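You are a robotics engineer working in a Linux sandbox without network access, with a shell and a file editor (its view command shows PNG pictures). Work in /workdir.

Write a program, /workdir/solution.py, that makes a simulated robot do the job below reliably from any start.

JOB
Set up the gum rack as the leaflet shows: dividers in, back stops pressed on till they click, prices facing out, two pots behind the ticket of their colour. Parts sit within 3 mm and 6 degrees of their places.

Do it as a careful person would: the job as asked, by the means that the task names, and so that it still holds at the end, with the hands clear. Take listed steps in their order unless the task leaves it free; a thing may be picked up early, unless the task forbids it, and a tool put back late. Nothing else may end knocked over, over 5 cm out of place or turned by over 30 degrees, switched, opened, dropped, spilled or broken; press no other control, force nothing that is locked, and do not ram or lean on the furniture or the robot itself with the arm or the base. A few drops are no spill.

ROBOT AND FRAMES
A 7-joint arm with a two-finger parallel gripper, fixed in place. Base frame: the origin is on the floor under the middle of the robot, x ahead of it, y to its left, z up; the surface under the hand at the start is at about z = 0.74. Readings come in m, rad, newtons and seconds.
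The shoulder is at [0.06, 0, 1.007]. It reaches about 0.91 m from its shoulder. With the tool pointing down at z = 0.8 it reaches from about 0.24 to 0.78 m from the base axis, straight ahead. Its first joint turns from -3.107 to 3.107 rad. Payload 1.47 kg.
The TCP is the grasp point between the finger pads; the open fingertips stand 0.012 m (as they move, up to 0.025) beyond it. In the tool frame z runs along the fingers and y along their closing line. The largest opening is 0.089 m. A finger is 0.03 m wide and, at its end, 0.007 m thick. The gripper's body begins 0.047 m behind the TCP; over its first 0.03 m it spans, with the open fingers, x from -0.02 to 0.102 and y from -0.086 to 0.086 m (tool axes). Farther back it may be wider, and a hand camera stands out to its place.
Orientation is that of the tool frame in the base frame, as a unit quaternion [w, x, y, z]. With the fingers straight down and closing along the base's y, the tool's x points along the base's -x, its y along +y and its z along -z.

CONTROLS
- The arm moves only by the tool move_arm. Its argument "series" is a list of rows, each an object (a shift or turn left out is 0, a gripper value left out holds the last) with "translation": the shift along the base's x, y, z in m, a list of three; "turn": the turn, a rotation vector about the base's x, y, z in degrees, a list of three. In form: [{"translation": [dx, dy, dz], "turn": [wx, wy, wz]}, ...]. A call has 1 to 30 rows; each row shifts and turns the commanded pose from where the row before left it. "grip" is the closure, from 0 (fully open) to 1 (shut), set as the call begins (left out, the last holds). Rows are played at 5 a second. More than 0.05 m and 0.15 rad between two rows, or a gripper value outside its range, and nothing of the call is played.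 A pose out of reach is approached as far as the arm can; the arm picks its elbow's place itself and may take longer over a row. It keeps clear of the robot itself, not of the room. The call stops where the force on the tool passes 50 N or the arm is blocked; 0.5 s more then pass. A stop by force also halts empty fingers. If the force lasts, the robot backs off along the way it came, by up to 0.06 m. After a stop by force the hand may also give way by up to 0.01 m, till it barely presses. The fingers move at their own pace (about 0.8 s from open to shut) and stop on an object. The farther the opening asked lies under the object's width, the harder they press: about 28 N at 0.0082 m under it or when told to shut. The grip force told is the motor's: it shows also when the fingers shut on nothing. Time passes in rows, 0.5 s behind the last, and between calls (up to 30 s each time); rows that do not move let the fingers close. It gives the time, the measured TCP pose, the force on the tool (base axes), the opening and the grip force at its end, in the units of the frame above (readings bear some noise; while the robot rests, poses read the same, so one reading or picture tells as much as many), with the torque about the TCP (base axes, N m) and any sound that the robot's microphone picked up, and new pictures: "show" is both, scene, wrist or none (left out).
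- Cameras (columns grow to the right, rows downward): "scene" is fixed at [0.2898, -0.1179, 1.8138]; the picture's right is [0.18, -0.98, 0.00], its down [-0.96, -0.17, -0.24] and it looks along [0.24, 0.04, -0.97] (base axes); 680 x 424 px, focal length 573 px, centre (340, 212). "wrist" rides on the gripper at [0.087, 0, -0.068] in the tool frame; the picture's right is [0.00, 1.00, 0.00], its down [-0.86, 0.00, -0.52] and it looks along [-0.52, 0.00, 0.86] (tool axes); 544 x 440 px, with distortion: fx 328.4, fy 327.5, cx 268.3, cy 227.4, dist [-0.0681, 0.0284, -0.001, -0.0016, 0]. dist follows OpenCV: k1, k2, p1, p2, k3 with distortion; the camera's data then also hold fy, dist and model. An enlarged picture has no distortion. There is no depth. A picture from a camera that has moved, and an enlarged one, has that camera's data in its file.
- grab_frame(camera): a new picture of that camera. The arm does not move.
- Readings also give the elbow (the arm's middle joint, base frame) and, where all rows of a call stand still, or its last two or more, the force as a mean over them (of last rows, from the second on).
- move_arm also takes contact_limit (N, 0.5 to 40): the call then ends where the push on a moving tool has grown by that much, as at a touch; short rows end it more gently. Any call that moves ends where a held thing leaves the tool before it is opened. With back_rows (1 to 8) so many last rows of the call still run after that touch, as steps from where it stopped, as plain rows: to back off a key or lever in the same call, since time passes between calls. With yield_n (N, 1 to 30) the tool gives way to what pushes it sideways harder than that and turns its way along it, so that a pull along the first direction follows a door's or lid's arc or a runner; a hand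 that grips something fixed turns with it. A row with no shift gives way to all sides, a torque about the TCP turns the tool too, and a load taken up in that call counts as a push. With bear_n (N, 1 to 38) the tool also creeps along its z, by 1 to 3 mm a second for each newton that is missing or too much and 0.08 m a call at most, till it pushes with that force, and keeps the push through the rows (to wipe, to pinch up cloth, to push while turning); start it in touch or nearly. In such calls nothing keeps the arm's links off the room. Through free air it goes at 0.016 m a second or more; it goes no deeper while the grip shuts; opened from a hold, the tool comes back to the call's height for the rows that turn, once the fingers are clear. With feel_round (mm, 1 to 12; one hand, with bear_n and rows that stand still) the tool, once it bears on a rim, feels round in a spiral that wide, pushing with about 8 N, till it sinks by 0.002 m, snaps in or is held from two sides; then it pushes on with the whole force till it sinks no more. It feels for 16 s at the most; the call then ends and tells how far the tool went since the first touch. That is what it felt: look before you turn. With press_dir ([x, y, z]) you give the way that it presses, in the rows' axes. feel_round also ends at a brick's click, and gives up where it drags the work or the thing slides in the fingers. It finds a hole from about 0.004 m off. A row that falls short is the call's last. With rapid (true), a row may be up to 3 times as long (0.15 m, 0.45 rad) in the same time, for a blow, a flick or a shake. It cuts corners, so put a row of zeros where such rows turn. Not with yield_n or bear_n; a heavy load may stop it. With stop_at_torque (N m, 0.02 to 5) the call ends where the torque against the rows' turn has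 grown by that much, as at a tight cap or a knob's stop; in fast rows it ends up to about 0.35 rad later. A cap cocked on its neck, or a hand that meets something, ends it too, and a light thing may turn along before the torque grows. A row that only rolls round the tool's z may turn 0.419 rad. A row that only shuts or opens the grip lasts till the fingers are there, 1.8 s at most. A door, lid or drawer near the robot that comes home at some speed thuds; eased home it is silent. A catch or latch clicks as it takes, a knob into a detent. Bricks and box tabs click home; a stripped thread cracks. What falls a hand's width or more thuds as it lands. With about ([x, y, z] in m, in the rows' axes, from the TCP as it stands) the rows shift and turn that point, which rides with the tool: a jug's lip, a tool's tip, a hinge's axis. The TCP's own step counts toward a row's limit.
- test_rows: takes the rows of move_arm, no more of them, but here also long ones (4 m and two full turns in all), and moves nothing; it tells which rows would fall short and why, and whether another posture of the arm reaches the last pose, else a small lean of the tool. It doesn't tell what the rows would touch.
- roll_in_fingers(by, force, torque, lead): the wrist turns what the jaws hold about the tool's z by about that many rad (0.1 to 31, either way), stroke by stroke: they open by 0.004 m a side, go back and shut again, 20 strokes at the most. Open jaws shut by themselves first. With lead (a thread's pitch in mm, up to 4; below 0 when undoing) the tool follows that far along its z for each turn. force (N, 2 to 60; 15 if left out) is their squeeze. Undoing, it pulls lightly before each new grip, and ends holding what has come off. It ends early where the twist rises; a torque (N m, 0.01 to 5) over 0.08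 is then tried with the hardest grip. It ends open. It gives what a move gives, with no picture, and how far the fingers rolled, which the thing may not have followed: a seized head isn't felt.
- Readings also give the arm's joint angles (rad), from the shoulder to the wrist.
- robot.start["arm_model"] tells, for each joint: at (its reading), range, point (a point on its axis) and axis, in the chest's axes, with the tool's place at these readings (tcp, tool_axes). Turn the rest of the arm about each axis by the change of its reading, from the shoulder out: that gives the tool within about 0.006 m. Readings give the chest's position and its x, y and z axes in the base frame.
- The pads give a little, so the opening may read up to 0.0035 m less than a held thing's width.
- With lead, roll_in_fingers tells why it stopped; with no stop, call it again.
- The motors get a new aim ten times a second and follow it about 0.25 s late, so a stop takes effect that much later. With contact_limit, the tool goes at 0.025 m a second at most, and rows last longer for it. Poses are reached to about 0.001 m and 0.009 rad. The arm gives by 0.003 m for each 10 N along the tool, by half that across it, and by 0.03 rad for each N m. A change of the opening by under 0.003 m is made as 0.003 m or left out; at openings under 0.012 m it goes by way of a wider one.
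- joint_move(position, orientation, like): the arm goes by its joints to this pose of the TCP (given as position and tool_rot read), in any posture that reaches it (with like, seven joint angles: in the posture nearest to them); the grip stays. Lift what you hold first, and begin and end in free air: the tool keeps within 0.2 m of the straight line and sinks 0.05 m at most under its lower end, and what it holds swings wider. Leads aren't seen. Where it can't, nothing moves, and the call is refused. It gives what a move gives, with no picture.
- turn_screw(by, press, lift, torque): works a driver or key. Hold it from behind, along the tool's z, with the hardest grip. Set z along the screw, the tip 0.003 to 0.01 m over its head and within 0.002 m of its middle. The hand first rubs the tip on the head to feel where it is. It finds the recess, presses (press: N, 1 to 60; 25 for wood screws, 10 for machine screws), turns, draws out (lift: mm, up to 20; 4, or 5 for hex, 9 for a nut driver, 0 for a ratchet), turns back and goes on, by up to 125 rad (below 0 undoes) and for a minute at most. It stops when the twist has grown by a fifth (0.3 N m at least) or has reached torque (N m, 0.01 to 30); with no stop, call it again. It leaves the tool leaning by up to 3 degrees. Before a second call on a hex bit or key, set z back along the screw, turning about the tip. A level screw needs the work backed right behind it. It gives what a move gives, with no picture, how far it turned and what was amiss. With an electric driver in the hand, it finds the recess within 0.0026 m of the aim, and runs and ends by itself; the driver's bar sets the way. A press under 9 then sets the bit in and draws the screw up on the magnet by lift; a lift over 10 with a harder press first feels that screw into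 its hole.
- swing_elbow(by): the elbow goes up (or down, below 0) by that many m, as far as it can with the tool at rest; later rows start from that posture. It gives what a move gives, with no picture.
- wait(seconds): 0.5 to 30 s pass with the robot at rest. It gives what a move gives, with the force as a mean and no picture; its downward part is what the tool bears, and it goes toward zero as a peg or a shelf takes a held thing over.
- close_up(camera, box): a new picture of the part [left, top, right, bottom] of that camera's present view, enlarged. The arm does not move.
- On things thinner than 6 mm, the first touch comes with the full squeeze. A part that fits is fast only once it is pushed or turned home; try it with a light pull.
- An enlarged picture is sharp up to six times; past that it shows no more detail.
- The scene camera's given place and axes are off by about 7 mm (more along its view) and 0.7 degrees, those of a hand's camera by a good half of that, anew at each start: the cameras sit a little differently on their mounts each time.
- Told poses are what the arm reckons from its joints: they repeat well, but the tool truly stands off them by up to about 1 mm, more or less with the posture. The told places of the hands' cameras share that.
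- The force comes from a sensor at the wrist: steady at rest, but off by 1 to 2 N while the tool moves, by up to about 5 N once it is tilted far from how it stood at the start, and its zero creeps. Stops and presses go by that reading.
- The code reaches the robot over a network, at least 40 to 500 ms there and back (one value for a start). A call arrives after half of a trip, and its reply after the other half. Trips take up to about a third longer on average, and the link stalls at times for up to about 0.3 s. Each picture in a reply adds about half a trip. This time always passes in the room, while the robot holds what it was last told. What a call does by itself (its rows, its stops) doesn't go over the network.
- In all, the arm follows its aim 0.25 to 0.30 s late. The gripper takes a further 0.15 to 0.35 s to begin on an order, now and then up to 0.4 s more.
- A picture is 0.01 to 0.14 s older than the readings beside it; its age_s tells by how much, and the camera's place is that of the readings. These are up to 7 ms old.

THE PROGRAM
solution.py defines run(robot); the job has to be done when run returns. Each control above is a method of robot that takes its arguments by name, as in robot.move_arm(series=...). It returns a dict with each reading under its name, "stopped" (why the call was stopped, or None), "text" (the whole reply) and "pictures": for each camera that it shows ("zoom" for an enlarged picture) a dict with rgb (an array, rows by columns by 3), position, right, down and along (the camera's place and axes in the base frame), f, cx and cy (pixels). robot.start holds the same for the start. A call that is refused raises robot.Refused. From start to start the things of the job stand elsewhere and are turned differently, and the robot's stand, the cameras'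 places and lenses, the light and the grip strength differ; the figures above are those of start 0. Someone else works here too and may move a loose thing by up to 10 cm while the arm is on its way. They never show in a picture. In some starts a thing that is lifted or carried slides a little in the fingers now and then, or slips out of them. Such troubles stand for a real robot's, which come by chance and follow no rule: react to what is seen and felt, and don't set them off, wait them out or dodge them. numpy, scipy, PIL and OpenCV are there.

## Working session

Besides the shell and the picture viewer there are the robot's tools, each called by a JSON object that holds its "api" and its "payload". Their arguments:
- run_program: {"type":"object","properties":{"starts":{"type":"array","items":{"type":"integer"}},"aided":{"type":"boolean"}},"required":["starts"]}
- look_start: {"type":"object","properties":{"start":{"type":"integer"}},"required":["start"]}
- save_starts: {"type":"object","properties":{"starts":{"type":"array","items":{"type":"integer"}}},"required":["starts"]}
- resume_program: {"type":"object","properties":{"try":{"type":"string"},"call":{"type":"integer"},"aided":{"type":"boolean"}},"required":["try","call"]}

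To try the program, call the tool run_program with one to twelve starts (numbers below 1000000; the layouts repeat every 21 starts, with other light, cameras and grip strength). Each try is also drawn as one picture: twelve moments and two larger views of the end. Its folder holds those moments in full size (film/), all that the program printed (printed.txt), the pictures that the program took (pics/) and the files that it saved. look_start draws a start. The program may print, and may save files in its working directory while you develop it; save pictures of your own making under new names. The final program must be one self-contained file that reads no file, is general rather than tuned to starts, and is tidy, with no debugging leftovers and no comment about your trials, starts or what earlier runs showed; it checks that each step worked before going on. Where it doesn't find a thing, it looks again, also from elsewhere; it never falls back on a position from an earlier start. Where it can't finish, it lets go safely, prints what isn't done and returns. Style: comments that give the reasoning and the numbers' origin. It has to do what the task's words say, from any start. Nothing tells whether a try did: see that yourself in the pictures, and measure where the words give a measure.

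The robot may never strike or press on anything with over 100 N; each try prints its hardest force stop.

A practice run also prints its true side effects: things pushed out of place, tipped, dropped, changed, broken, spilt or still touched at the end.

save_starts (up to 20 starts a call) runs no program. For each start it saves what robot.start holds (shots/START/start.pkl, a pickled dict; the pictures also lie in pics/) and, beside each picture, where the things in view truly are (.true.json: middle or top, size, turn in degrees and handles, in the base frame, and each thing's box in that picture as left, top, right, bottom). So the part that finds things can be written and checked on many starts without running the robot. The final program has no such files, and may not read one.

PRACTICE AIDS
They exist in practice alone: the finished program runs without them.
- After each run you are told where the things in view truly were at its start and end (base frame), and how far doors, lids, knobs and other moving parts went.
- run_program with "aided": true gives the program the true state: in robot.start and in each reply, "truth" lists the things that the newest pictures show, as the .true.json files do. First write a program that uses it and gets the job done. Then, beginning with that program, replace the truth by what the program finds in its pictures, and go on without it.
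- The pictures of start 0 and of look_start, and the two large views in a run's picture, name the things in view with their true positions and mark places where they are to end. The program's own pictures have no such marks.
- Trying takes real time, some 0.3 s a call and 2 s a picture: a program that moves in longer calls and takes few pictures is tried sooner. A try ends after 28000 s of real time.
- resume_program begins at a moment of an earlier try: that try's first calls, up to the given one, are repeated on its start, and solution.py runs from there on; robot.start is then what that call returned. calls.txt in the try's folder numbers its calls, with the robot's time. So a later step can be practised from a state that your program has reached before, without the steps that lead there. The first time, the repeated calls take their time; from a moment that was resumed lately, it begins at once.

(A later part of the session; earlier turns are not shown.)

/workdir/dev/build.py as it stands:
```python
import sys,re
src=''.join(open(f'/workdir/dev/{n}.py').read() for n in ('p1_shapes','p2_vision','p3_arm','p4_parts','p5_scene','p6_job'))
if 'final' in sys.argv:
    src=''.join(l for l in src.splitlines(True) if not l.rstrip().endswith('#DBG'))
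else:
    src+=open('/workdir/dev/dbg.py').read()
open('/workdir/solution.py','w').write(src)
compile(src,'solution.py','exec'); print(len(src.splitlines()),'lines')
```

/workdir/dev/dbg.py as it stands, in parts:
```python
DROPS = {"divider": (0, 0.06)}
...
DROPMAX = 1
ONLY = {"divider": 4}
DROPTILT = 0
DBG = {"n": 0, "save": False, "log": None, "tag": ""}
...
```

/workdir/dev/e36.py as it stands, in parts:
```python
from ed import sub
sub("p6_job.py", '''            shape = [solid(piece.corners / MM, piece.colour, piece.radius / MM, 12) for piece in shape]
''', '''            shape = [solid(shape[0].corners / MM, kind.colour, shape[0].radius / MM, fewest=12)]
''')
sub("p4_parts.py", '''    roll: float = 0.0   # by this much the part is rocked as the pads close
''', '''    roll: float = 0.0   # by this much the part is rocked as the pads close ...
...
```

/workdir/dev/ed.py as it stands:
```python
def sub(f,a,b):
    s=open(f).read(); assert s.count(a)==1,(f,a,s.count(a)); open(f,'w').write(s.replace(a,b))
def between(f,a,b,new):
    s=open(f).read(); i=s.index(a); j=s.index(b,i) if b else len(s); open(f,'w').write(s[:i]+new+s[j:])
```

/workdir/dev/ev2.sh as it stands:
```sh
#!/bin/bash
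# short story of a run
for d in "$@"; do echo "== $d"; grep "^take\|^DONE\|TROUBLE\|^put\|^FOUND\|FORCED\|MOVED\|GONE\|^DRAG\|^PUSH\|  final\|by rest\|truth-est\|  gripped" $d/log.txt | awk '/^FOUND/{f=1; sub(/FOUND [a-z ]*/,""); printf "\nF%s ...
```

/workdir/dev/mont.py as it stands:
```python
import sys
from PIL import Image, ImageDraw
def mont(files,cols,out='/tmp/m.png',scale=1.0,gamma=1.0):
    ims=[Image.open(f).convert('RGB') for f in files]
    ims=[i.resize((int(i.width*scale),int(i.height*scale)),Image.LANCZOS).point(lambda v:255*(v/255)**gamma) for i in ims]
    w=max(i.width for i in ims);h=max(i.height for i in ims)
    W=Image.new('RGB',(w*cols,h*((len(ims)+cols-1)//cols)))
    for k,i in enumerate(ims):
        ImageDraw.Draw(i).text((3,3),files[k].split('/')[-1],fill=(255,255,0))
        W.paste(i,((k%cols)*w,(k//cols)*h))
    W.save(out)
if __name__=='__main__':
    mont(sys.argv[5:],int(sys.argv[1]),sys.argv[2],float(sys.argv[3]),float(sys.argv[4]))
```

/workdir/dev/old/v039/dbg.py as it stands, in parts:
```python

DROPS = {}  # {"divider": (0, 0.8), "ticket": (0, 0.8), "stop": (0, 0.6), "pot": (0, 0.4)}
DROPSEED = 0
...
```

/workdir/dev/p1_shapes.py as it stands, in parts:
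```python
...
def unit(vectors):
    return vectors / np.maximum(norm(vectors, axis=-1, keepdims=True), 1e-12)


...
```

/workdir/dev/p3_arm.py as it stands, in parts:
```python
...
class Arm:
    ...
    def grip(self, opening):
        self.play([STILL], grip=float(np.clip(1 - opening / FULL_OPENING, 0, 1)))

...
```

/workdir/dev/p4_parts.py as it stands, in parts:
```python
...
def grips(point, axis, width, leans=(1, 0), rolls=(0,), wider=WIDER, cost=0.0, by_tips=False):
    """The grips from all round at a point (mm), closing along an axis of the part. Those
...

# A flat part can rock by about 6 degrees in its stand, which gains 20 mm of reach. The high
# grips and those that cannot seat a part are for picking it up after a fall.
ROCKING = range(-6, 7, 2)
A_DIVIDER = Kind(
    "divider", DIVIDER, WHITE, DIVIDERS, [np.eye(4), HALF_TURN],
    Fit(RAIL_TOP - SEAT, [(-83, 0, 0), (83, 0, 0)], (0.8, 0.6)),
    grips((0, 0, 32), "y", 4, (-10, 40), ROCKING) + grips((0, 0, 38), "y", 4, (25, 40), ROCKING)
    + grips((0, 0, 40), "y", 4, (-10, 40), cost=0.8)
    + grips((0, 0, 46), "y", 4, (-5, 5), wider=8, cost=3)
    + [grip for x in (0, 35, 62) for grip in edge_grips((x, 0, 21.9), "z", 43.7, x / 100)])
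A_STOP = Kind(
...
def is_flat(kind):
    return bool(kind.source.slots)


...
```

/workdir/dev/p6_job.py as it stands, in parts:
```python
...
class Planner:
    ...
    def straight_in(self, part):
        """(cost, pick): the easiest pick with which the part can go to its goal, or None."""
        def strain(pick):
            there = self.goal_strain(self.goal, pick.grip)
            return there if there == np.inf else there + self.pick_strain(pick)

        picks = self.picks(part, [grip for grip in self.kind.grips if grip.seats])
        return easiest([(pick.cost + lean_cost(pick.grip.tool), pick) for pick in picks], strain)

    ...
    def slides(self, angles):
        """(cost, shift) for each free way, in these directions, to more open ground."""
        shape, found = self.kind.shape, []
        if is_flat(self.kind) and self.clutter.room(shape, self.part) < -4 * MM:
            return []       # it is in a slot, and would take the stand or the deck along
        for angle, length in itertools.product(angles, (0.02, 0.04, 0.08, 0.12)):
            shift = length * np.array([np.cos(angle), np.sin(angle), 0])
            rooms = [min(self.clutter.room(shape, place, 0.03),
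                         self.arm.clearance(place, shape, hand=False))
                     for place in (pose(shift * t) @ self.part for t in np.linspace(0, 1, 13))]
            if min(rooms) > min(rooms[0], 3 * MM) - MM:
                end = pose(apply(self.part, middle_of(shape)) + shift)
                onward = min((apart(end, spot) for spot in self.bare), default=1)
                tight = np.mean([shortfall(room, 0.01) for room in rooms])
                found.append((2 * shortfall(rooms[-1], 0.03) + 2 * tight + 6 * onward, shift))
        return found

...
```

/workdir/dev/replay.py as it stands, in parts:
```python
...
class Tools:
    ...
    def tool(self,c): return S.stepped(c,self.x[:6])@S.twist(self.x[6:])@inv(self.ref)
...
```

{"api": "run_program", "payload": {"starts": [64,94,19,66], "aided": true}}

```text
start 64: the program ran to its end; ended at 1296 s after 550 calls; force stops 0; side effects: none; picture: runs/044_start64/film.png
truly, at the start (base frame, m): lane deck middle [0.462, -0.078, 0.752], turned -18.0 degrees; lane divider middle [0.553, 0.2, 0.772], turned -77.0 degrees; lane divider middle [0.561, 0.167, 0.772], turned -77.0 degrees; lane divider middle [0.568, 0.134, 0.772], turned -77.0 degrees; lane divider middle [0.576, 0.101, 0.772], turned -77.0 degrees; mint price ticket middle [0.567, 0.296, 0.774], turned -86.0 degrees; mint gum pot middle [0.719, -0.38, 0.78], turned 14.0 degrees; mint gum pot middle [0.64, -0.215, 0.78], turned -16.0 degrees; peach price ticket middle [0.615, 0.3, 0.774], turned -86.0 degrees; peach gum pot middle [0.621, -0.296, 0.78], turned 25.0 degrees; peach gum pot middle [0.579, -0.462, 0.78], turned 1.0 degrees; blueberry price ticket middle [0.519, 0.293, 0.774], turned -86.0 degrees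; blueberry gum pot middle [0.605, -0.38, 0.78], turned 50.0 degrees; blueberry gum pot middle [0.434, -0.326, 0.78], turned 4.0 degrees; back stop middle [0.38, 0.246, 0.771], turned -77.0 degrees; back stop middle [0.762, 0.392, 0.771], turned -78.0 degrees
truly, at the end (base frame, m): lane deck middle [0.462, -0.078, 0.752], turned -18.0 degrees; lane divider middle [0.375, -0.046, 0.773], turned -19.0 degrees; lane divider middle [0.433, -0.065, 0.773], turned -18.0 degrees; lane divider middle [0.551, -0.106, 0.773], turned 162.0 degrees; lane divider middle [0.493, -0.085, 0.773], turned 162.0 degrees; mint price ticket middle [0.567, 0.296, 0.774], turned -86.0 degrees; mint gum pot middle [0.719, -0.38, 0.78], turned 14.0 degrees; mint gum pot middle [0.64, -0.215, 0.78], turned -16.0 degrees; peach price ticket middle [0.615, 0.3, 0.774], turned -86.0 degrees; peach gum pot middle [0.621, -0.296, 0.78], turned 25.0 degrees; peach gum pot middle [0.579, -0.462, 0.78], turned 1.0 degrees; blueberry price ticket middle [0.519, 0.293, 0.774], turned -86.0 degrees; blueberry gum pot middle [0.605, -0.38, 0.78], turned 50.0 degrees; blueberry gum pot middle [0.434, -0.326, 0.78], turned 4.0 degrees; back stop middle [0.38, 0.246, 0.771], turned -77.0 degrees; back stop middle [0.762, 0.392, 0.771], turned -78.0 degrees
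slip divider [0.533 0.1   0.845] 
The rack is set up.

start 94: the program ran to its end; ended at 397 s after 230 calls; force stops 0; side effects: none; picture: runs/044_start94/film.png
truly, at the start (base frame, m): lane deck middle [0.428, -0.077, 0.752], turned -105.0 degrees; lane divider middle [0.641, 0.219, 0.772], turned -89.0 degrees; lane divider middle [0.642, 0.185, 0.772], turned -89.0 degrees; lane divider middle [0.643, 0.151, 0.772], turned -89.0 degrees; lane divider middle [0.643, 0.117, 0.772], turned -89.0 degrees; mint price ticket middle [0.626, 0.305, 0.774], turned -91.0 degrees; mint gum pot middle [0.708, -0.347, 0.78], turned -7.0 degrees; mint gum pot middle [0.648, -0.173, 0.78], turned -19.0 degrees; peach price ticket middle [0.674, 0.305, 0.774], turned -91.0 degrees; peach gum pot middle [0.617, -0.272, 0.78], turned 11.0 degrees; peach gum pot middle [0.593, -0.478, 0.78], turned -19.0 degrees; blueberry price ticket middle [0.578, 0.306, 0.774], turned -91.0 degrees; blueberry gum pot middle [0.609, -0.367, 0.78], turned -6.0 degrees; blueberry gum pot middle [0.515, -0.348, 0.78], turned 44.0 degrees; back stop middle [0.468, 0.248, 0.771], turned -114.0 degrees; back stop middle [0.671, 0.412, 0.771], turned -67.0 degrees
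truly, at the end (base frame, m): lane deck middle [0.428, -0.078, 0.752], turned -105.0 degrees; lane divider middle [0.455, 0.012, 0.773], turned -105.0 degrees; lane divider middle [0.439, -0.048, 0.773], turned -105.0 degrees; lane divider middle [0.423, -0.108, 0.773], turned -105.0 degrees; lane divider middle [0.406, -0.168, 0.773], turned -105.0 degrees; mint price ticket middle [0.626, 0.305, 0.774], turned -91.0 degrees; mint gum pot middle [0.708, -0.347, 0.78], turned -7.0 degrees; mint gum pot middle [0.648, -0.173, 0.78], turned -19.0 degrees; peach price ticket middle [0.674, 0.305, 0.774], turned -91.0 degrees; peach gum pot middle [0.617, -0.272, 0.78], turned 11.0 degrees; peach gum pot middle [0.593, -0.478, 0.78], turned -19.0 degrees; blueberry price ticket middle [0.578, 0.306, 0.774], turned -91.0 degrees; blueberry gum pot middle [0.609, -0.367, 0.78], turned -6.0 degrees; blueberry gum pot middle [0.515, -0.348, 0.78], turned 44.0 degrees; back stop middle [0.468, 0.248, 0.771], turned -114.0 degrees; back stop middle [0.671, 0.412, 0.771], turned -67.0 degrees
slip divider [0.6   0.094 0.844] 
The rack is set up.

start 19: the program ran to its end; ended at 1060 s after 485 calls; force stops 0; side effects: none; picture: runs/044_start19/film.png
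truly, at the start (base frame, m): lane deck middle [0.482, -0.068, 0.752], turned 107.0 degrees; lane divider middle [0.549, 0.195, 0.772], turned -91.0 degrees; lane divider middle [0.549, 0.161, 0.772], turned -91.0 degrees; lane divider middle [0.548, 0.127, 0.772], turned -91.0 degrees; lane divider middle [0.548, 0.093, 0.772], turned -91.0 degrees; mint price ticket middle [0.603, 0.28, 0.774], turned -82.0 degrees; mint gum pot middle [0.689, -0.456, 0.78], turned -176.0 degrees; mint gum pot middle [0.5, -0.241, 0.78], turned -9.0 degrees; peach price ticket middle [0.651, 0.286, 0.774], turned -82.0 degrees; peach gum pot middle [0.693, -0.306, 0.78], turned 17.0 degrees; peach gum pot middle [0.581, -0.495, 0.78], turned -81.0 degrees; blueberry price ticket middle [0.556, 0.273, 0.774], turned -82.0 degrees; blueberry gum pot middle [0.605, -0.38, 0.78], turned 50.0 degrees; blueberry gum pot middle [0.462, -0.359, 0.78], turned 32.0 degrees; back stop middle [0.408, 0.37, 0.771], turned -109.0 degrees; back stop middle [0.783, 0.353, 0.771], turned -108.0 degrees
truly, at the end (base frame, m): lane deck middle [0.483, -0.068, 0.752], turned 107.0 degrees; lane divider middle [0.453, 0.02, 0.773], turned -73.0 degrees; lane divider middle [0.472, -0.039, 0.773], turned -72.0 degrees; lane divider middle [0.49, -0.099, 0.773], turned -73.0 degrees; lane divider middle [0.508, -0.157, 0.773], turned 107.0 degrees; mint price ticket middle [0.603, 0.28, 0.774], turned -82.0 degrees; mint gum pot middle [0.689, -0.456, 0.78], turned -176.0 degrees; mint gum pot middle [0.5, -0.241, 0.78], turned -9.0 degrees; peach price ticket middle [0.651, 0.286, 0.774], turned -82.0 degrees; peach gum pot middle [0.693, -0.306, 0.78], turned 17.0 degrees; peach gum pot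 middle [0.581, -0.495, 0.78], turned -81.0 degrees; blueberry price ticket middle [0.556, 0.273, 0.774], turned -82.0 degrees; blueberry gum pot middle [0.605, -0.38, 0.78], turned 50.0 degrees; blueberry gum pot middle [0.462, -0.359, 0.78], turned 32.0 degrees; back stop middle [0.408, 0.37, 0.771], turned -109.0 degrees; back stop middle [0.783, 0.353, 0.771], turned -108.0 degrees
slip divider [0.539 0.036 0.845] thud
The rack is set up.

start 66: the program ran to its end; ended at 716 s after 320 calls; force stops 0; side effects: none; picture: runs/044_start66/film.png
truly, at the start (base frame, m): lane deck middle [0.536, 0.022, 0.752], turned 171.0 degrees; lane divider middle [0.611, 0.273, 0.772], turned -87.0 degrees; lane divider middle [0.613, 0.239, 0.772], turned -87.0 degrees; lane divider middle [0.615, 0.205, 0.772], turned -87.0 degrees; lane divider middle [0.616, 0.171, 0.772], turned -87.0 degrees; mint price ticket middle [0.637, 0.374, 0.774], turned -94.0 degrees; mint gum pot middle [0.641, -0.403, 0.78], turned -22.0 degrees; mint gum pot middle [0.482, -0.14, 0.78], turned -34.0 degrees; peach price ticket middle [0.685, 0.371, 0.774], turned -94.0 degrees; peach gum pot middle [0.682, -0.184, 0.78], turned 2.0 degrees; peach gum pot middle [0.411, -0.269, 0.78], turned -33.0 degrees; blueberry price ticket middle [0.589, 0.377, 0.774], turned -94.0 degrees; blueberry gum pot middle [0.674, -0.305, 0.78], turned 53.0 degrees; blueberry gum pot middle [0.576, -0.224, 0.78], turned 32.0 degrees; back stop middle [0.496, 0.528, 0.771], turned -98.0 degrees; back stop middle [0.705, 0.492, 0.771], turned -103.0 degrees
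truly, at the end (base frame, m): lane deck middle [0.536, 0.022, 0.752], turned 171.0 degrees; lane divider middle [0.444, 0.033, 0.773], turned 171.0 degrees; lane divider middle [0.505, 0.024, 0.773], turned 172.0 degrees; lane divider middle [0.567, 0.015, 0.773], turned 171.0 degrees; lane divider middle [0.628, 0.006, 0.773], turned 172.0 degrees; mint price ticket middle [0.637, 0.374, 0.774], turned -94.0 degrees; mint gum pot middle [0.641, -0.403, 0.78], turned -22.0 degrees; mint gum pot middle [0.482, -0.14, 0.78], turned -34.0 degrees; peach price ticket middle [0.685, 0.371, 0.774], turned -94.0 degrees; peach gum pot middle [0.682, -0.184, 0.78], turned 2.0 degrees; peach gum pot middle [0.411, -0.269, 0.78], turned -33.0 degrees; blueberry price ticket middle [0.589, 0.377, 0.774], turned -94.0 degrees; blueberry gum pot middle [0.674, -0.305, 0.78], turned 53.0 degrees; blueberry gum pot middle [0.576, -0.224, 0.78], turned 32.0 degrees; back stop middle [0.496, 0.528, 0.771], turned -98.0 degrees; back stop middle [0.705, 0.492, 0.771], turned -103.0 degrees
slip divider [0.619 0.12  0.845] thud
The rack is set up.
```

```bash
cd /workdir && dev/ev2.sh runs/044_* | cut -c1-150 | grep -v "^  1  take<[-0 ]*45|[0-9 -]*| w4 g4 put-deck DONE"
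```

```text
== runs/044_start19
  1  take<-0 -0 45|0 180 0| w4 g4 DROP !SLIP divider <538 35.
  1 F<545 60 740|0 50 172| a100 e[-0 -0 0.11] -91 179 33 restinf/None PUSH-NUDGE [-130 1 0.00]
  1 F<419 48 740|0 78 161| a100 e[0 -0 -0.07] -91 179 52 restinf/None DRAG [-119 1 0.00]
  1 F<415 52 740|3 75 158| a99 e[-0 -0 0.10] -95 175 52 restinf/None PUSH-NUDGE [-130 10 0.00]
  1 F<414 52 740|3 75 158| a100 e[-0 -0 -0.19] -95 175 52 restinf/None DRAG [-120 0 0.00]
  1 F<404 62 740|-51 6 -13| a100 e[0 0 0.13] -104 -14 52 restinf/None PUSH-NUDGE [-126 32 0.00]
  1 F<390 45 741|4 93 148| a90 e[0 -0 -0.39] -95 174 65 restinf/None PUSH-NUDGE [-130 11 0.00]
  1 F<387 39 749|3 125 125| a98 e[-0 -1 0.49] -93 176 72 rest4.89/0 take<0 -21 21|-90 -0 -0| w43 g34 !fingers did not close o
  1 F<388 30 742|4 -125 -125| a95 e[0 -0 -0.13] 91 -175 90 rest5.35/1 DRAG [-97 70 0.00]
  1 F<290 100 742|0 -127 -127| a88 e[-0 -0 0.41] -109 -179 90 rest5.02/0 take<0 -21 21|-90 -0 -0| w43 g44 put-deck
  1 F<575 -19 740|9 -7 -72| a100 e[0 -0 0.35] 17 -72 12 take<-0 -0 53|0 180 0| w4 g4 put-deck DONE
  3  take<-0 -0 45|0 180 0| w4 g4 put-deck DONE

== runs/044_start64
  1  take<0 0 45|180 0 0| w4 g4 DROP !SLIP divider <532 100
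  1 F<560 94 799|18 -168 -49| a86 e[0 0 0.68] -77 -167 33 LEAVE take<0 0 45|180 0 0| w4 g4 put-deck DONE
  1  take<-0 -0 45|0 180 0| w4 !hand met something on i BACK
  1 F<554 114 762|-5 45 -161| a97 e[0 -0 -0.23] -77 -167 32 take<-0 -0 53|0 180 0| w4 g10 !fingers did not close o
  1 F<554 117 762|-4 42 -162| a99 e[0 -0 0.06] -78 -167 29 take<0 0 53|180 0 0| w4 g10 !fingers did not close o
  1 F<553 120 762|-4 40 -162| a99 e[0 -0 0.08] -77 -167 28 take<-5 0 44|175 0 39| w4 !hand met something on i
  1 F<551 127 762|-5 54 -159| a89 e[-0 -0 -0.28] -77 -167 38 DRAG [97 -70 0.00] [ visit divider stand MOVED 61.62]
  1 F<601 57 757|-0 53 -170| a84 e[0 -0 -0.48] -88 -178 35 take<-0 -0 45|0 180 0| w4 g7 !fingers did not close o
  1 F<601 58 759|-0 57 -169| a81 e[0 0 -0.55] -88 -178 36 take<0 0 45|180 0 0| w4 g7 !fingers did not close o
  1 F<630 60 762|-1 56 -169| a89 e[-0 0 -0.49] -88 -178 38 take<-0 -0 59|0 180 0| w4 g7 !fingers did not close o
  1 F<601 57 758|-0 54 -169| a83 e[0 -0 -0.16] -88 -178 36 take<4 -0 52|-0 -160 -0| w4 g8 !fingers did not close o
  1 F<629 60 763|-1 57 -169| a87 e[-0 0 -0.72] -88 -178 37 take<-0 -0 53|0 180 0| w4 g8 !fingers did not close o
  1 F<601 59 758|-1 57 -168| a83 e[0 0 -0.10] -88 -178 36 take<-5 0 50|175 0 39| w4 g7 !fingers did not close o
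  1 F<601 57 757|-1 54 -169| a82 e[-0 -1 -0.78] -88 -178 38 take<-0 -0 45|0 180 0| w4 g7 !fingers did not close o
  1 F<630 61 761|-0 54 -169| a88 e[0 -0 -0.14] -88 -177 36 PUSH-NUDGE [-30 -1 0.00]
  1 F<603 49 752|-0 37 -174| a80 e[1 -5 1.28] -88 -178 38 take<0 0 53|180 0 0| w4 g8 !fingers did not close o
  1 F<602 58 757|-0 43 -172| a92 e[0 0 -1.13] -88 -177 28 take<-0 -0 59|0 180 0| w4 g4 put-deck DONE
  1  take<0 0 45|180 0 0| w4 !divider is not where it
  1 F<609 125 764|-0 127 -127| a91 e[0 0 -0.39] -39 -179 90 rest3.94/1 take<-0 21 21|90 0 0| w43 g44 put-divider
  1 F<665 183 740|0 17 -176| a96 e[0 -0 0.30] -88 -177 12 take<-0 -0 53|0 180 0| w4 g4 put-deck DONE

== runs/044_start66
  1  take<0 0 45|180 0 0| w4 g4 DROP !SLIP divider <619 119
  1 F<618 149 740|-0 -75 162| a99 e[0 -0 0.82] -91 179 49 restinf/None PUSH-NUDGE [90 -1 0.00]
  1 F<645 156 740|-2 87 -154| a97 e[0 -0 -0.20] -87 -177 59 restinf/None PUSH-NUDGE [30 1 0.00]
  1 F<661 158 748|-3 125 -125| a86 e[0 1 -0.24] -87 -177 76 rest10.25/1 take<72 23 21|89 7 7| w43 g34 !fingers did not close o
  1 F<660 160 742|-3 125 -125| a97 e[0 0 0.43] -86 -176 90 rest11.53/1 DRAG [40 0 0.00]
  1 F<700 160 742|-3 125 -125| a83 e[0 0 0.49] -86 -176 90 rest10.62/1 take<35 21 21|-0 -127 127| w43 g44 put-deck [ visit divider stand MOVED 15.83]
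  1 F<578 -88 739|1 16 170| a96 e[-0 0 0.93] 81 171 11 take<-0 -0 53|0 180 0| w4 g4 put-deck DONE
  3  take<0 0 45|180 0 0| w4 g4 put-deck DONE

== runs/044_start94
  1  take<0 0 45|180 0 0| w4 g4 DROP !SLIP divider <600 93.
  1 F<631 106 764|1 -126 -126| a91 e[-0 -0 -1.44] 60 -178 90 LEAVE take<0 0 45|180 0 0| w4 g4 put-deck DONE
  2  take<0 0 45|180 0 0| w4 g4 put-deck DONE
  1  take<0 0 45|180 0 0| w4 !divider is not where it BACK
  1 F<631 108 764|1 -126 -126| a94 e[-0 -0 -0.71] 41 -178 90 rest3.87/0 take<0 -21 21|-90 -0 -0| w43 g44 put-divider
  1 F<631 101 739|-0 -4 -178| a99 e[-0 1 0.51] -88 -178 3 take<0 0 53|180 0 0| w4 g4 put-deck DONE
```

```bash
cd /workdir && cp dev/old/v039/solution.py solution.py && mkdir -p dev/old/v044 && cp dev/p?_*.py dev/dbg.py dev/old/v044/ && ls runs/044_start64 | grep "stray.*jpg" | tr '\n' ' '; cd dev; python3 mont.py 1 m.png 0.62 0.8 ../runs/044_start64/stray001.jpg ../runs/044_start64/stray002.jpg ../runs/044_start64/stray005.jpg ../runs/044_start64/stray007.jpg
```

```text
stray001.jpg stray002.jpg stray003.jpg stray004.jpg stray005.jpg stray006.jpg stray007.jpg stray008.jpg stray009.jpg stray010.jpg stray011.jpg stray012.jpg stray013.jpg stray014.jpg stray015.jpg stray016.jpg stray017.jpg 
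```

View /workdir/dev/m.png

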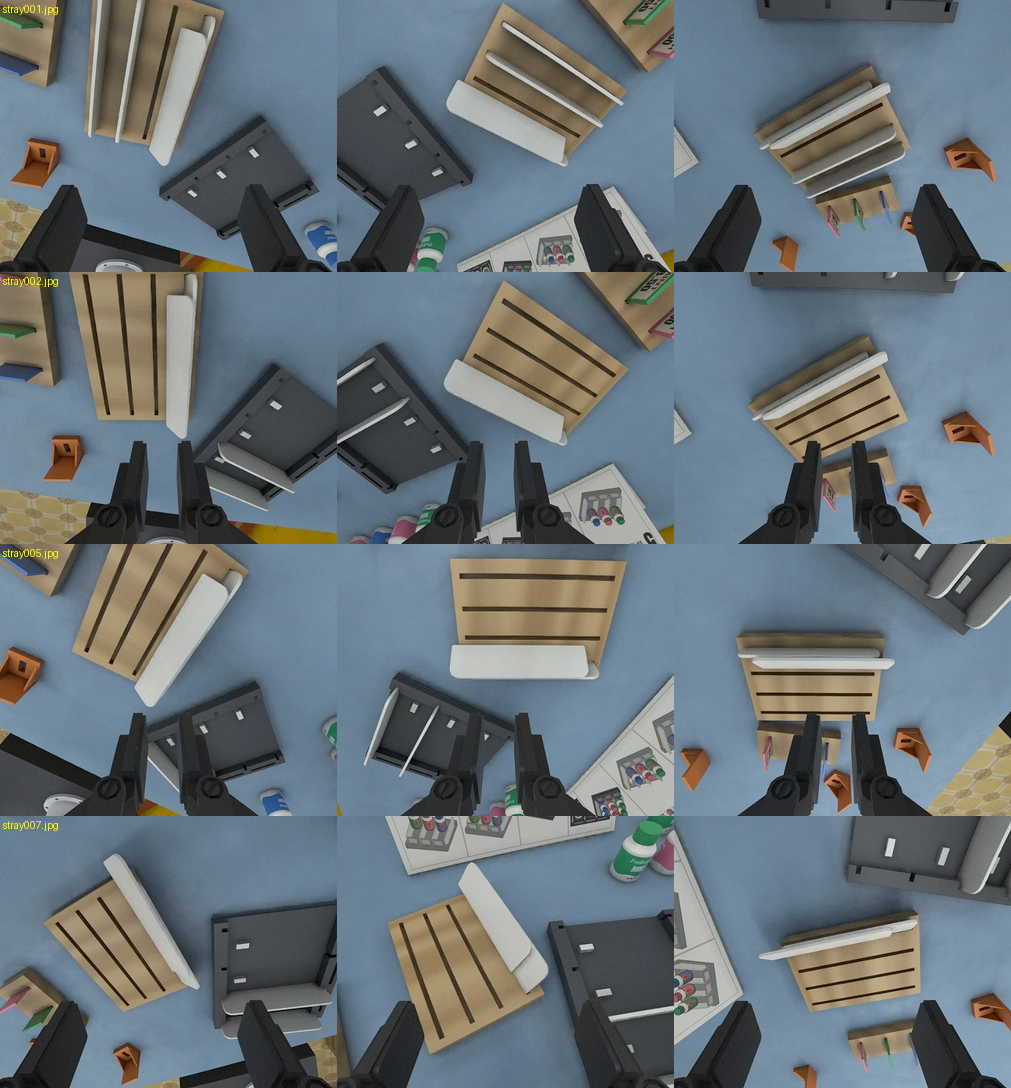

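```bash
cd /workdir/dev && python3 - <<'E'
from ed import *
f='p4_parts.py'
sub(f,'''# A flat part can rock by about 6 degrees in its stand, which gains 20 mm of reach. The high
# grips and those that cannot seat a part are for picking it up after a fall.''','''# A flat part can rock by about 6 degrees in its stand, which gains 20 mm of reach. The high
# grips, those at an end and those that cannot seat a part are for picking it up after a fall.''')
sub(f,'''    + [grip for x in (0, 35, 62)''','''    + [grip for x in (66, 74, 82) for grip in grips((x, 0, 30), "y", 4, (-10, 30), cost=x / 33)]
    + [grip for x in (0, 35, 62)''')
f='p6_job.py'
sub(f,'''        picks = self.picks(part, [grip for grip in self.kind.grips if grip.seats])
''','''        # Held by one end it is harder to aim, so that is kept for when the middle has failed.
        picks = self.picks(part, [grip for grip in self.kind.grips
                                  if grip.seats and (self.misses or not grip.pinch[0])])
        if ENDS and self.kind is A_DIVIDER and part[2, 3] < 0.7505 and not self.misses: picks = self.picks(part, [g for g in self.kind.grips if g.seats and g.pinch[0] > 0.07])  #DBG
''')
sub(f,'''        for angle, length in itertools.product(angles, (0.02, 0.04, 0.08, 0.12)):
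            shift = length * np.array([np.cos(angle), np.sin(angle), 0])
''','''        face = self.part[:3, 1] * np.sign(self.part[2, 1]) * is_flat(self.kind)
        for angle, length in itertools.product(angles, (0.02, 0.04, 0.08, 0.12)):
            shift = length * np.array([np.cos(angle), np.sin(angle), 0])
            if face @ unit(shift) < -0.2:       # it leans, and would be driven into its prop
                continue
''')
import re
s=open('dbg.py').read()
s=re.sub(r'^DROPS = .*$','DROPS = {}',s,flags=re.M)
s=re.sub(r'^ONLY = .*$','ONLY = {"divider": 4}\nENDS = True',s,flags=re.M)
open('dbg.py','w').write(s)
E
python3 build.py
```

```text
2635 lines
```

{"api": "run_program", "payload": {"starts": [64,94], "aided": true}}

```text
start 64: the program ran to its end; ended at 2493 s after 1115 calls; force stops 0; side effects: none; picture: runs/045_start64/film.png
truly, at the start (base frame, m): lane deck middle [0.462, -0.078, 0.752], turned -18.0 degrees; lane divider middle [0.553, 0.2, 0.772], turned -77.0 degrees; lane divider middle [0.561, 0.167, 0.772], turned -77.0 degrees; lane divider middle [0.568, 0.134, 0.772], turned -77.0 degrees; lane divider middle [0.576, 0.101, 0.772], turned -77.0 degrees; mint price ticket middle [0.567, 0.296, 0.774], turned -86.0 degrees; mint gum pot middle [0.719, -0.38, 0.78], turned 14.0 degrees; mint gum pot middle [0.64, -0.215, 0.78], turned -16.0 degrees; peach price ticket middle [0.615, 0.3, 0.774], turned -86.0 degrees; peach gum pot middle [0.621, -0.296, 0.78], turned 25.0 degrees; peach gum pot middle [0.579, -0.462, 0.78], turned 1.0 degrees; blueberry price ticket middle [0.519, 0.293, 0.774], turned -86.0 degrees; blueberry gum pot middle [0.605, -0.38, 0.78], turned 50.0 degrees; blueberry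 gum pot middle [0.434, -0.326, 0.78], turned 4.0 degrees; back stop middle [0.38, 0.246, 0.771], turned -77.0 degrees; back stop middle [0.762, 0.392, 0.771], turned -78.0 degrees
truly, at the end (base frame, m): lane deck middle [0.462, -0.079, 0.752], turned -18.0 degrees; lane divider middle [0.552, -0.105, 0.773], turned -18.0 degrees; lane divider middle [0.492, -0.086, 0.773], turned -19.0 degrees; lane divider middle [0.375, -0.046, 0.773], turned 161.0 degrees; lane divider middle [0.432, -0.067, 0.773], turned 162.0 degrees; mint price ticket middle [0.567, 0.296, 0.774], turned -86.0 degrees; mint gum pot middle [0.719, -0.38, 0.78], turned 14.0 degrees; mint gum pot middle [0.64, -0.215, 0.78], turned -16.0 degrees; peach price ticket middle [0.615, 0.3, 0.774], turned -86.0 degrees; peach gum pot middle [0.621, -0.296, 0.78], turned 25.0 degrees; peach gum pot middle [0.579, -0.462, 0.78], turned 1.0 degrees; blueberry price ticket middle [0.519, 0.293, 0.774], turned -86.0 degrees; blueberry gum pot middle [0.605, -0.38, 0.78], turned 50.0 degrees; blueberry gum pot middle [0.434, -0.326, 0.78], turned 4.0 degrees; back stop middle [0.38, 0.246, 0.771], turned -77.0 degrees; back stop middle [0.762, 0.392, 0.771], turned -78.0 degrees
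The rack is set up.

start 94: the program ran to its end; ended at 2900 s after 1321 calls; force stops 0; side effects: none; picture: runs/045_start94/film.png
truly, at the start (base frame, m): lane deck middle [0.428, -0.077, 0.752], turned -105.0 degrees; lane divider middle [0.641, 0.219, 0.772], turned -89.0 degrees; lane divider middle [0.642, 0.185, 0.772], turned -89.0 degrees; lane divider middle [0.643, 0.151, 0.772], turned -89.0 degrees; lane divider middle [0.643, 0.117, 0.772], turned -89.0 degrees; mint price ticket middle [0.626, 0.305, 0.774], turned -91.0 degrees; mint gum pot middle [0.708, -0.347, 0.78], turned -7.0 degrees; mint gum pot middle [0.648, -0.173, 0.78], turned -19.0 degrees; peach price ticket middle [0.674, 0.305, 0.774], turned -91.0 degrees; peach gum pot middle [0.617, -0.272, 0.78], turned 11.0 degrees; peach gum pot middle [0.593, -0.478, 0.78], turned -19.0 degrees; blueberry price ticket middle [0.578, 0.306, 0.774], turned -91.0 degrees; blueberry gum pot middle [0.609, -0.367, 0.78], turned -6.0 degrees; blueberry gum pot middle [0.515, -0.348, 0.78], turned 44.0 degrees; back stop middle [0.468, 0.248, 0.771], turned -114.0 degrees; back stop middle [0.671, 0.412, 0.771], turned -67.0 degrees
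truly, at the end (base frame, m): lane deck middle [0.426, -0.077, 0.752], turned -104.0 degrees; lane divider middle [0.641, 0.219, 0.772], turned -88.0 degrees; lane divider middle [0.642, 0.185, 0.772], turned -88.0 degrees; lane divider middle [0.651, -0.042, 0.762], turned -30.0 degrees; lane divider middle [0.452, 0.014, 0.773], turned -104.0 degrees; mint price ticket middle [0.626, 0.305, 0.774], turned -91.0 degrees; mint gum pot middle [0.708, -0.347, 0.78], turned -7.0 degrees; mint gum pot middle [0.648, -0.173, 0.78], turned -19.0 degrees; peach price ticket middle [0.674, 0.305, 0.774], turned -91.0 degrees; peach gum pot middle [0.617, -0.272, 0.78], turned 11.0 degrees; peach gum pot middle [0.593, -0.478, 0.78], turned -19.0 degrees; blueberry price ticket middle [0.578, 0.306, 0.774], turned -91.0 degrees; blueberry gum pot middle [0.609, -0.367, 0.78], turned -6.0 degrees; blueberry gum pot middle [0.515, -0.348, 0.78], turned 44.0 degrees; back stop middle [0.468, 0.248, 0.771], turned -114.0 degrees; back stop middle [0.671, 0.412, 0.771], turned -67.0 degrees
slip divider [ 0.663 -0.043  0.846] 
slip divider [0.715 0.02  0.814] 
slip divider [ 0.589 -0.036  0.846] thud
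slip divider [ 0.628 -0.036  0.847] thud
slip divider [ 0.452 -0.056  0.845] thud
Not done: divider, divider, divider (the divider cannot be made out in the fingers).
```

```bash
cd /workdir && dev/ev2.sh runs/045_* | cut -c1-150; dev/sum.sh runs/045_*
```

```text
== runs/045_start64
  1  take<74 0 43|180 0 0| w4 g4 put-deck !divider cannot be made rest0.16/2 put-None
  1 F<674 -88 742|51 -91 -91| a94 e[-0 -0 0.43] 145 -120 90 rest4.69/1 take<0 21 21|-0 -127 127| w43 g44 put-deck
  1 F<382 -156 784|29 177 0| a87 e[0 0 0.25] -108 161 9 restinf/None PUSH-NUDGE [29 -9 0.00]
  1 F<385 -204 742|-89 14 -14| a87 e[0 0 0.38] 67 -18 90 restinf/None DRAG [53 -59 0.00]
  1 F<440 -261 742|18 117 117| a81 e[0 -0 -0.06] 67 161 90 rest4.65/1 take<35 21 21|-0 -127 127| w43 g44 put-deck
  1 F<367 -155 739|-9 1 -18| a98 e[0 -0 0.72] -109 -18 9 take<74 -0 43|0 180 0| w4 g4 put-deck DONE
  1  take<74 0 43|180 0 0| w4 g4 put-deck !divider cannot be made rest0.19/2 put-None take<74 0 43|180 0 0| w4 g4 put-deck !divider cannot be made res
  1 F<675 -90 742|51 -91 -91| a89 e[0 -0 0.44] 144 -120 90 rest4.54/0 take<0 -21 21|-90 -0 -0| w43 g44 put-divider
  1 F<639 90 740|2 -21 -166| a98 e[0 -0 -0.27] -77 -167 15 take<74 0 43|180 0 0| w4 g4 put-deck !divider cannot be made rest0.12/2 put-None take<74 0 
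  1 F<378 -432 742|0 127 127| a96 e[-0 -0 0.31] 83 179 90 rest4.63/0 take<0 -21 21|-90 -0 -0| w43 g44 put-deck
  1 F<380 -160 738|-11 1 -18| a98 e[0 0 1.89] -108 -18 11 take<74 -0 43|0 180 0| w4 g4 put-deck DONE
  1  take<74 0 43|180 0 0| w4 g4 put-deck !divider cannot be made rest0.10/2 put-None take<74 0 43|180 0 0| w4 g4 put-deck !divider cannot be made res
  1 F<454 -446 742|-30 110 -110| a90 e[-0 0 -0.24] -59 -149 90 rest4.67/0 take<-0 -21 21|-0 -127 -127| w43 g44 put-deck
  1 F<365 -155 739|-11 1 -18| a98 e[-0 0 0.79] 72 -18 12 take<74 -0 43|0 180 0| w4 g4 put-deck DONE
  1  take<74 0 43|180 0 0| w4 g4 put-deck !divider cannot be made rest0.06/2 put-None take<74 0 43|180 0 0| w4 g4 put-deck !divider cannot be made res
  1 F<672 -93 742|-52 90 -90| a86 e[-0 0 -0.23] -29 -119 90 rest4.55/0 take<-0 -21 21|-0 -127 -127| w43 g44 put-deck
  1 F<568 -5 739|10 -1 -18| a99 e[0 0 0.63] -109 -18 11 take<74 0 43|180 0 0| w4 g4 put-deck !divider cannot be made rest0.06/2 put-None take<74 0 43|
  1 F<669 -92 742|-52 90 -90| a99 e[-0 0 -0.35] -29 -119 90 rest4.55/0 take<-0 -21 21|-0 -127 -127| w43 g44 put-deck
  1 F<568 -6 739|8 -1 -18| a100 e[0 1 0.50] -109 -18 9 take<74 0 43|180 0 0| w4 g4 put-deck !divider cannot be made rest0.18/2 put-None take<74 0 43|1

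== runs/045_start94
  1  take<72 0 43|179 0 7| w4 g4 put-deck !divider cannot be made rest0.21/2 put-None take<74 0 43|180 0 0| w4 g4 put-deck !divider cannot be made res
  1 F<676 -41 741|52 -90 -90| a99 e[0 0 -0.24] 146 -119 90 rest4.77/0 take<0 -21 21|-90 -0 -0| w43 g44 put-deck
  1 F<544 -30 739|4 -5 -104| a97 e[1 1 0.69] -15 -105 6 take<74 0 43|180 0 0| w4 g4 put-deck !divider cannot be made rest0.12/2 put-None !divider has 
  1 F<674 -49 739|0 -0 -120| a95 e[0 0 0.13] -30 -120 0 take<74 0 43|180 0 0| w4 g4 put-deck !divider cannot be made rest0.12/2 put-None
  1 F<675 -47 741|-53 90 -90| a73 e[0 -0 0.13] -29 -119 90 rest4.77/0 take<-0 -21 21|-0 -127 -127| w43 g44 put-deck
  1 F<545 -30 739|6 -8 -104| a91 e[0 1 0.76] 165 -104 10 take<74 0 43|180 0 0| w4 g4 put-deck !divider cannot be made rest0.12/2 put-None
  1 F<676 -38 741|-53 89 -89| a78 e[1 -0 0.35] -34 -118 90 rest4.78/1 take<-0 21 21|90 0 0| w43 g44 put-deck !SLIP divider <589 -35
  1 F<599 -33 741|66 -73 -73| a94 e[0 0 -0.26] 166 -95 90 rest5.25/1 take<35 21 21|90 0 0| w43 g44 put-deck
  1 F<547 -30 739|8 -11 -104| a85 e[0 0 0.50] -15 -104 13 take<74 0 43|180 0 0| w4 g4 put-deck DONE
  1  take<72 0 43|179 0 7| w4 g4 put-deck !divider cannot be made rest0.20/2 put-None
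  1 F<647 -41 741|52 -91 -91| a76 e[0 0 -0.96] 145 -120 90 rest4.78/0 take<0 -21 21|-90 -0 -0| w43 g34 !fingers did not close o
  1 F<713 -74 741|50 -92 -92| a79 e[0 0 -0.67] 143 -122 90 rest3.69/0 take<0 -21 21|-90 -0 -0| w43 g44 put-divider
  1 F<660 99 739|0 0 -178| a95 e[-0 0 0.13] -89 -178 0 rest0.14/2 take<-0 -0 51|0 180 0| w4 g4 put-None
  1 F<666 -1 741|52 -90 -90| a83 e[1 0 -0.28] 150 -120 90 rest4.80/0 take<0 -21 21|-90 -0 -0| w43 g44 put-deck
  1 F<541 -42 739|6 -8 -104| a99 e[1 0 0.55] 165 -104 10 take<74 0 43|180 0 0| w4 g4 put-deck !divider cannot be made rest0.11/2 put-None
  1 F<647 -41 741|-53 90 -90| a95 e[0 -0 1.11] -34 -119 90 rest4.78/1 take<-0 21 21|90 0 0| w43 g44 put-deck
  1 F<536 -41 739|0 -0 -104| a77 e[1 2 0.13] -15 -104 11 take<74 0 43|180 0 0| w4 g4 put-deck !divider cannot be made rest0.11/2 put-None take<74 0 43
  1 F<652 -43 741|51 -91 -91| a91 e[0 0 0.62] 141 -120 90 rest4.78/0 take<0 -21 21|-90 -0 -0| w43 g44 put-deck
  1 F<541 -43 739|9 -11 -104| a90 e[0 0 1.31] -14 -104 13 take<74 0 43|180 0 0| w4 g4 put-deck !divider cannot be made rest0.11/2 put-None
  1 F<652 -41 741|-52 90 -90| a84 e[0 -0 -1.05] -29 -119 90 rest4.79/1 take<-0 21 21|90 0 0| w43 g44 put-deck !SLIP divider <628 -36
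  1 F<626 -0 741|-3 125 -125| a87 e[-0 -0 1.03] 91 -176 90 rest4.74/0 take<-0 -21 21|-0 -127 -127| w43 g44 put-deck
  1 F<541 -42 739|8 -11 -103| a87 e[0 1 0.41] -14 -104 168 take<74 0 43|180 0 0| w4 g4 put-deck !SLIP divider <451 -56
  1 F<499 -86 766|40 -118 -106| a97 e[0 0 -0.65] -14 -148 97 rest5.97/1 take<47 22 21|-5 124 -124| w43 g32 !fingers did not close o
  1 F<499 -83 767|38 -120 -106| a78 e[0 -0 -0.89] -14 -150 96 rest4.75/0 take<-12 -22 21|-89 -3 3| w43 g44 put-divider
  1 F<578 94 738|0 -13 -177| a90 e[1 0 1.31] 92 -178 9 take<74 0 43|180 0 0| w4 g4 put-deck !divider cannot be made rest0.11/2 put-None take<74 0 43|1


== runs/045_start64 [-0.11 -0.96 -2.30 -5.49 1.85 5.77] [1.00 0.92 0.97 1.00] <462.1 -78.
 |d: !divider cannot be made out  REST-None/0 -0.7 C0.37T C0.37T H FOUND |d: REST-deck/32 -1.2 H FOUND H FOUND H FOUND |d: REST-deck/32 -1.5 H FOUND |d9: -0.0 |d: !divider cannot be made out  REST-None/0 -0.4 |d: !divider cannot be made out  REST-None/0 0.2 C0.36T C0.35T H FOUND |d: REST-divider/33 -2.2 H FOUND |d15: !divider cannot be made out  REST-None/0 0.8 |d: !divider cannot be made out  REST-None/0 -0.3 C0.31F C0.21F H FOUND |d: REST-deck/32 -1.6 H FOUND |d11: -1.6 |d: !divider cannot be made out  REST-None/0 0.6 |d: !divider cannot be made out  REST-None/0 0.8 C0.31F C0.23F H FOUND |d: REST-deck/32 -2.0 H FOUND |d11: SLID[0.01,3.24,-53.42/1.00 -2.2 |d: !divider cannot be made out  REST-None/0 -0.7 |d: !divider cannot be made out  REST-None/0 -0.5 C0.32F C0.32F H FOUND |d: REST-deck/33 -1.8 H FOUND |d11: !divider cannot be made out  REST-None/0 -0.8 |d: !divider cannot be made out  REST-None/0 0.1 C0.48T C0.45T H FOUND |d: REST-deck/33 -2.3 H FOUND |d9: !divider cannot be made out  REST-None/0 -0.9 |d: !divider cannot be made out  REST-None/0 1.1 |d: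 SLID[0.17,11.92,10.55/0.90 SLID[0.81,18.36,22.95/1.00 0.6
The rack is set up.

== runs/045_start94 [-0.73 -0.05 -2.07 1.64 6.62 -2.29] [1.00 0.91 0.98 0.99] <427.7 -76.
 |d5: !divider cannot be made out  REST-None/5 0.1 |d: !divider cannot be made out  REST-None/0 -0.4 |d: !divider cannot be made out  REST-None/0 -0.2 |d: SLIP C0.32F C0.22T H FOUND |d: REST-deck/32 -1.5 H FOUND |d6: !divider cannot be made out  REST-None/0 SLID[-0.02,5.66,1273.21/0.72 !divider has tipped in the f SLIP H FOUND |d: !divider cannot be made out  REST-None/0 1.2 C0.41T C0.31T H FOUND |d: REST-deck/33 -1.0 H FOUND |d9: !divider cannot be made out  REST-None/0 0.6 C0.31F C0.24T H FOUND |d: REST-deck/32 SLIP H FOUND |d: REST-deck/32 -1.3 H FOUND |d12: SLID[0.72,17.80,20.95/1.00 9.4 12.3 FELT5.1 |d5: !divider cannot be made out  REST-None/5 -0.1 C0.35T C0.22T H FOUND |d: !fingers did not close on th H FOUND |d: REST-divider/33 -1.4 H FOUND |d: REST-None/0 -0.3 C0.31F C0.27T H FOUND |d: REST-deck/32 -1.9 H FOUND |d9: !divider cannot be made out  REST-None/0 -0.0 C0.35T C0.42T H FOUND |d: REST-deck/32 -1.8 H FOUND |d: !divider cannot be made out  REST-None/0 -0.1 |d: !divider cannot be made out  REST-None/0 -0.1 C0.34T C0.29T H FOUND |d: REST-deck/32 -2.1 H FOUND |d13: !divider cannot be made out  REST-None/0 0.9 C0.34T C0.19T H FOUND |d: REST-deck/32 SLIP H FOUND |d: REST-deck/32 -0.7 H FOUND |d12: SLIP C0.14F C0.14F H FOUND |d8: !fingers did not close on th H FOUND |d9: REST-divider/33 -1.2 H FOUND |d8: !divider cannot be made out  REST-None/0 1.2 |d: !divider cannot be made out  REST-None/0 -0.1 |d: !divider cannot be made out  REST-None/0 -0.7 |d: !divider cannot be made out  REST-None/0 SLID[0.55,10.36,-293.03/0.86 12.3
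slip divider [ 0.628 -0.036  0.847] thud
slip divider [ 0.452 -0.056  0.845] thud
Not done: divider, divider, divider (the divider cannot be made out in the fingers).
```

```bash
cd /workdir/dev && python3 - <<'E'
from ed import *
f='p4_parts.py'
sub(f,'''    + [grip for x in (66, 74, 82) for grip in grips((x, 0, 30), "y", 4, (-10, 30), cost=x / 33)]
''','''    + [grip for x in (-82, -74, -66, 66, 74, 82)
       for grip in grips((x, 0, 30), "y", 4, (-10, 30), cost=abs(x) / 33)
       if x * grip.tool[0, 0] < 0]      # its length has to be on the camera's side
''')
sub('p6_job.py',"g.pinch[0] > 0.07]","abs(g.pinch[0]) > 0.07]")
E
python3 build.py
```

```text
2637 lines
```

{"api": "run_program", "payload": {"starts": [64,66], "aided": true}}

```text
start 64: the program ran to its end; ended at 344 s after 186 calls; force stops 0; side effects: none; picture: runs/046_start64/film.png
truly, at the start (base frame, m): lane deck middle [0.462, -0.078, 0.752], turned -18.0 degrees; lane divider middle [0.553, 0.2, 0.772], turned -77.0 degrees; lane divider middle [0.561, 0.167, 0.772], turned -77.0 degrees; lane divider middle [0.568, 0.134, 0.772], turned -77.0 degrees; lane divider middle [0.576, 0.101, 0.772], turned -77.0 degrees; mint price ticket middle [0.567, 0.296, 0.774], turned -86.0 degrees; mint gum pot middle [0.719, -0.38, 0.78], turned 14.0 degrees; mint gum pot middle [0.64, -0.215, 0.78], turned -16.0 degrees; peach price ticket middle [0.615, 0.3, 0.774], turned -86.0 degrees; peach gum pot middle [0.621, -0.296, 0.78], turned 25.0 degrees; peach gum pot middle [0.579, -0.462, 0.78], turned 1.0 degrees; blueberry price ticket middle [0.519, 0.293, 0.774], turned -86.0 degrees; blueberry gum pot middle [0.605, -0.38, 0.78], turned 50.0 degrees; blueberry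 gum pot middle [0.434, -0.326, 0.78], turned 4.0 degrees; back stop middle [0.38, 0.246, 0.771], turned -77.0 degrees; back stop middle [0.762, 0.392, 0.771], turned -78.0 degrees
truly, at the end (base frame, m): lane deck middle [0.462, -0.078, 0.752], turned -18.0 degrees; lane divider middle [0.551, -0.106, 0.773], turned -19.0 degrees; lane divider middle [0.493, -0.086, 0.773], turned -19.0 degrees; lane divider middle [0.375, -0.046, 0.773], turned 161.0 degrees; lane divider middle [0.434, -0.066, 0.773], turned 161.0 degrees; mint price ticket middle [0.567, 0.296, 0.774], turned -86.0 degrees; mint gum pot middle [0.719, -0.38, 0.78], turned 14.0 degrees; mint gum pot middle [0.64, -0.215, 0.78], turned -16.0 degrees; peach price ticket middle [0.615, 0.3, 0.774], turned -86.0 degrees; peach gum pot middle [0.621, -0.296, 0.78], turned 25.0 degrees; peach gum pot middle [0.579, -0.462, 0.78], turned 1.0 degrees; blueberry price ticket middle [0.519, 0.293, 0.774], turned -86.0 degrees; blueberry gum pot middle [0.605, -0.38, 0.78], turned 50.0 degrees; blueberry gum pot middle [0.434, -0.326, 0.78], turned 4.0 degrees; back stop middle [0.38, 0.246, 0.771], turned -77.0 degrees; back stop middle [0.762, 0.392, 0.771], turned -78.0 degrees
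slip divider [0.556 0.076 0.845] 
The rack is set up.

start 66: the program ran to its end; ended at 257 s after 140 calls; force stops 0; side effects: none; picture: runs/046_start66/film.png
truly, at the start (base frame, m): lane deck middle [0.536, 0.022, 0.752], turned 171.0 degrees; lane divider middle [0.611, 0.273, 0.772], turned -87.0 degrees; lane divider middle [0.613, 0.239, 0.772], turned -87.0 degrees; lane divider middle [0.615, 0.205, 0.772], turned -87.0 degrees; lane divider middle [0.616, 0.171, 0.772], turned -87.0 degrees; mint price ticket middle [0.637, 0.374, 0.774], turned -94.0 degrees; mint gum pot middle [0.641, -0.403, 0.78], turned -22.0 degrees; mint gum pot middle [0.482, -0.14, 0.78], turned -34.0 degrees; peach price ticket middle [0.685, 0.371, 0.774], turned -94.0 degrees; peach gum pot middle [0.682, -0.184, 0.78], turned 2.0 degrees; peach gum pot middle [0.411, -0.269, 0.78], turned -33.0 degrees; blueberry price ticket middle [0.589, 0.377, 0.774], turned -94.0 degrees; blueberry gum pot middle [0.674, -0.305, 0.78], turned 53.0 degrees; blueberry gum pot middle [0.576, -0.224, 0.78], turned 32.0 degrees; back stop middle [0.496, 0.528, 0.771], turned -98.0 degrees; back stop middle [0.705, 0.492, 0.771], turned -103.0 degrees
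truly, at the end (base frame, m): lane deck middle [0.536, 0.022, 0.752], turned 171.0 degrees; lane divider middle [0.445, 0.034, 0.773], turned 171.0 degrees; lane divider middle [0.506, 0.025, 0.773], turned 171.0 degrees; lane divider middle [0.565, 0.016, 0.773], turned 171.0 degrees; lane divider middle [0.628, 0.006, 0.773], turned 171.0 degrees; mint price ticket middle [0.637, 0.374, 0.774], turned -94.0 degrees; mint gum pot middle [0.641, -0.403, 0.78], turned -22.0 degrees; mint gum pot middle [0.482, -0.14, 0.78], turned -34.0 degrees; peach price ticket middle [0.685, 0.371, 0.774], turned -94.0 degrees; peach gum pot middle [0.682, -0.184, 0.78], turned 2.0 degrees; peach gum pot middle [0.411, -0.269, 0.78], turned -33.0 degrees; blueberry price ticket middle [0.589, 0.377, 0.774], turned -94.0 degrees; blueberry gum pot middle [0.674, -0.305, 0.78], turned 53.0 degrees; blueberry gum pot middle [0.576, -0.224, 0.78], turned 32.0 degrees; back stop middle [0.496, 0.528, 0.771], turned -98.0 degrees; back stop middle [0.705, 0.492, 0.771], turned -103.0 degrees
The rack is set up.
```

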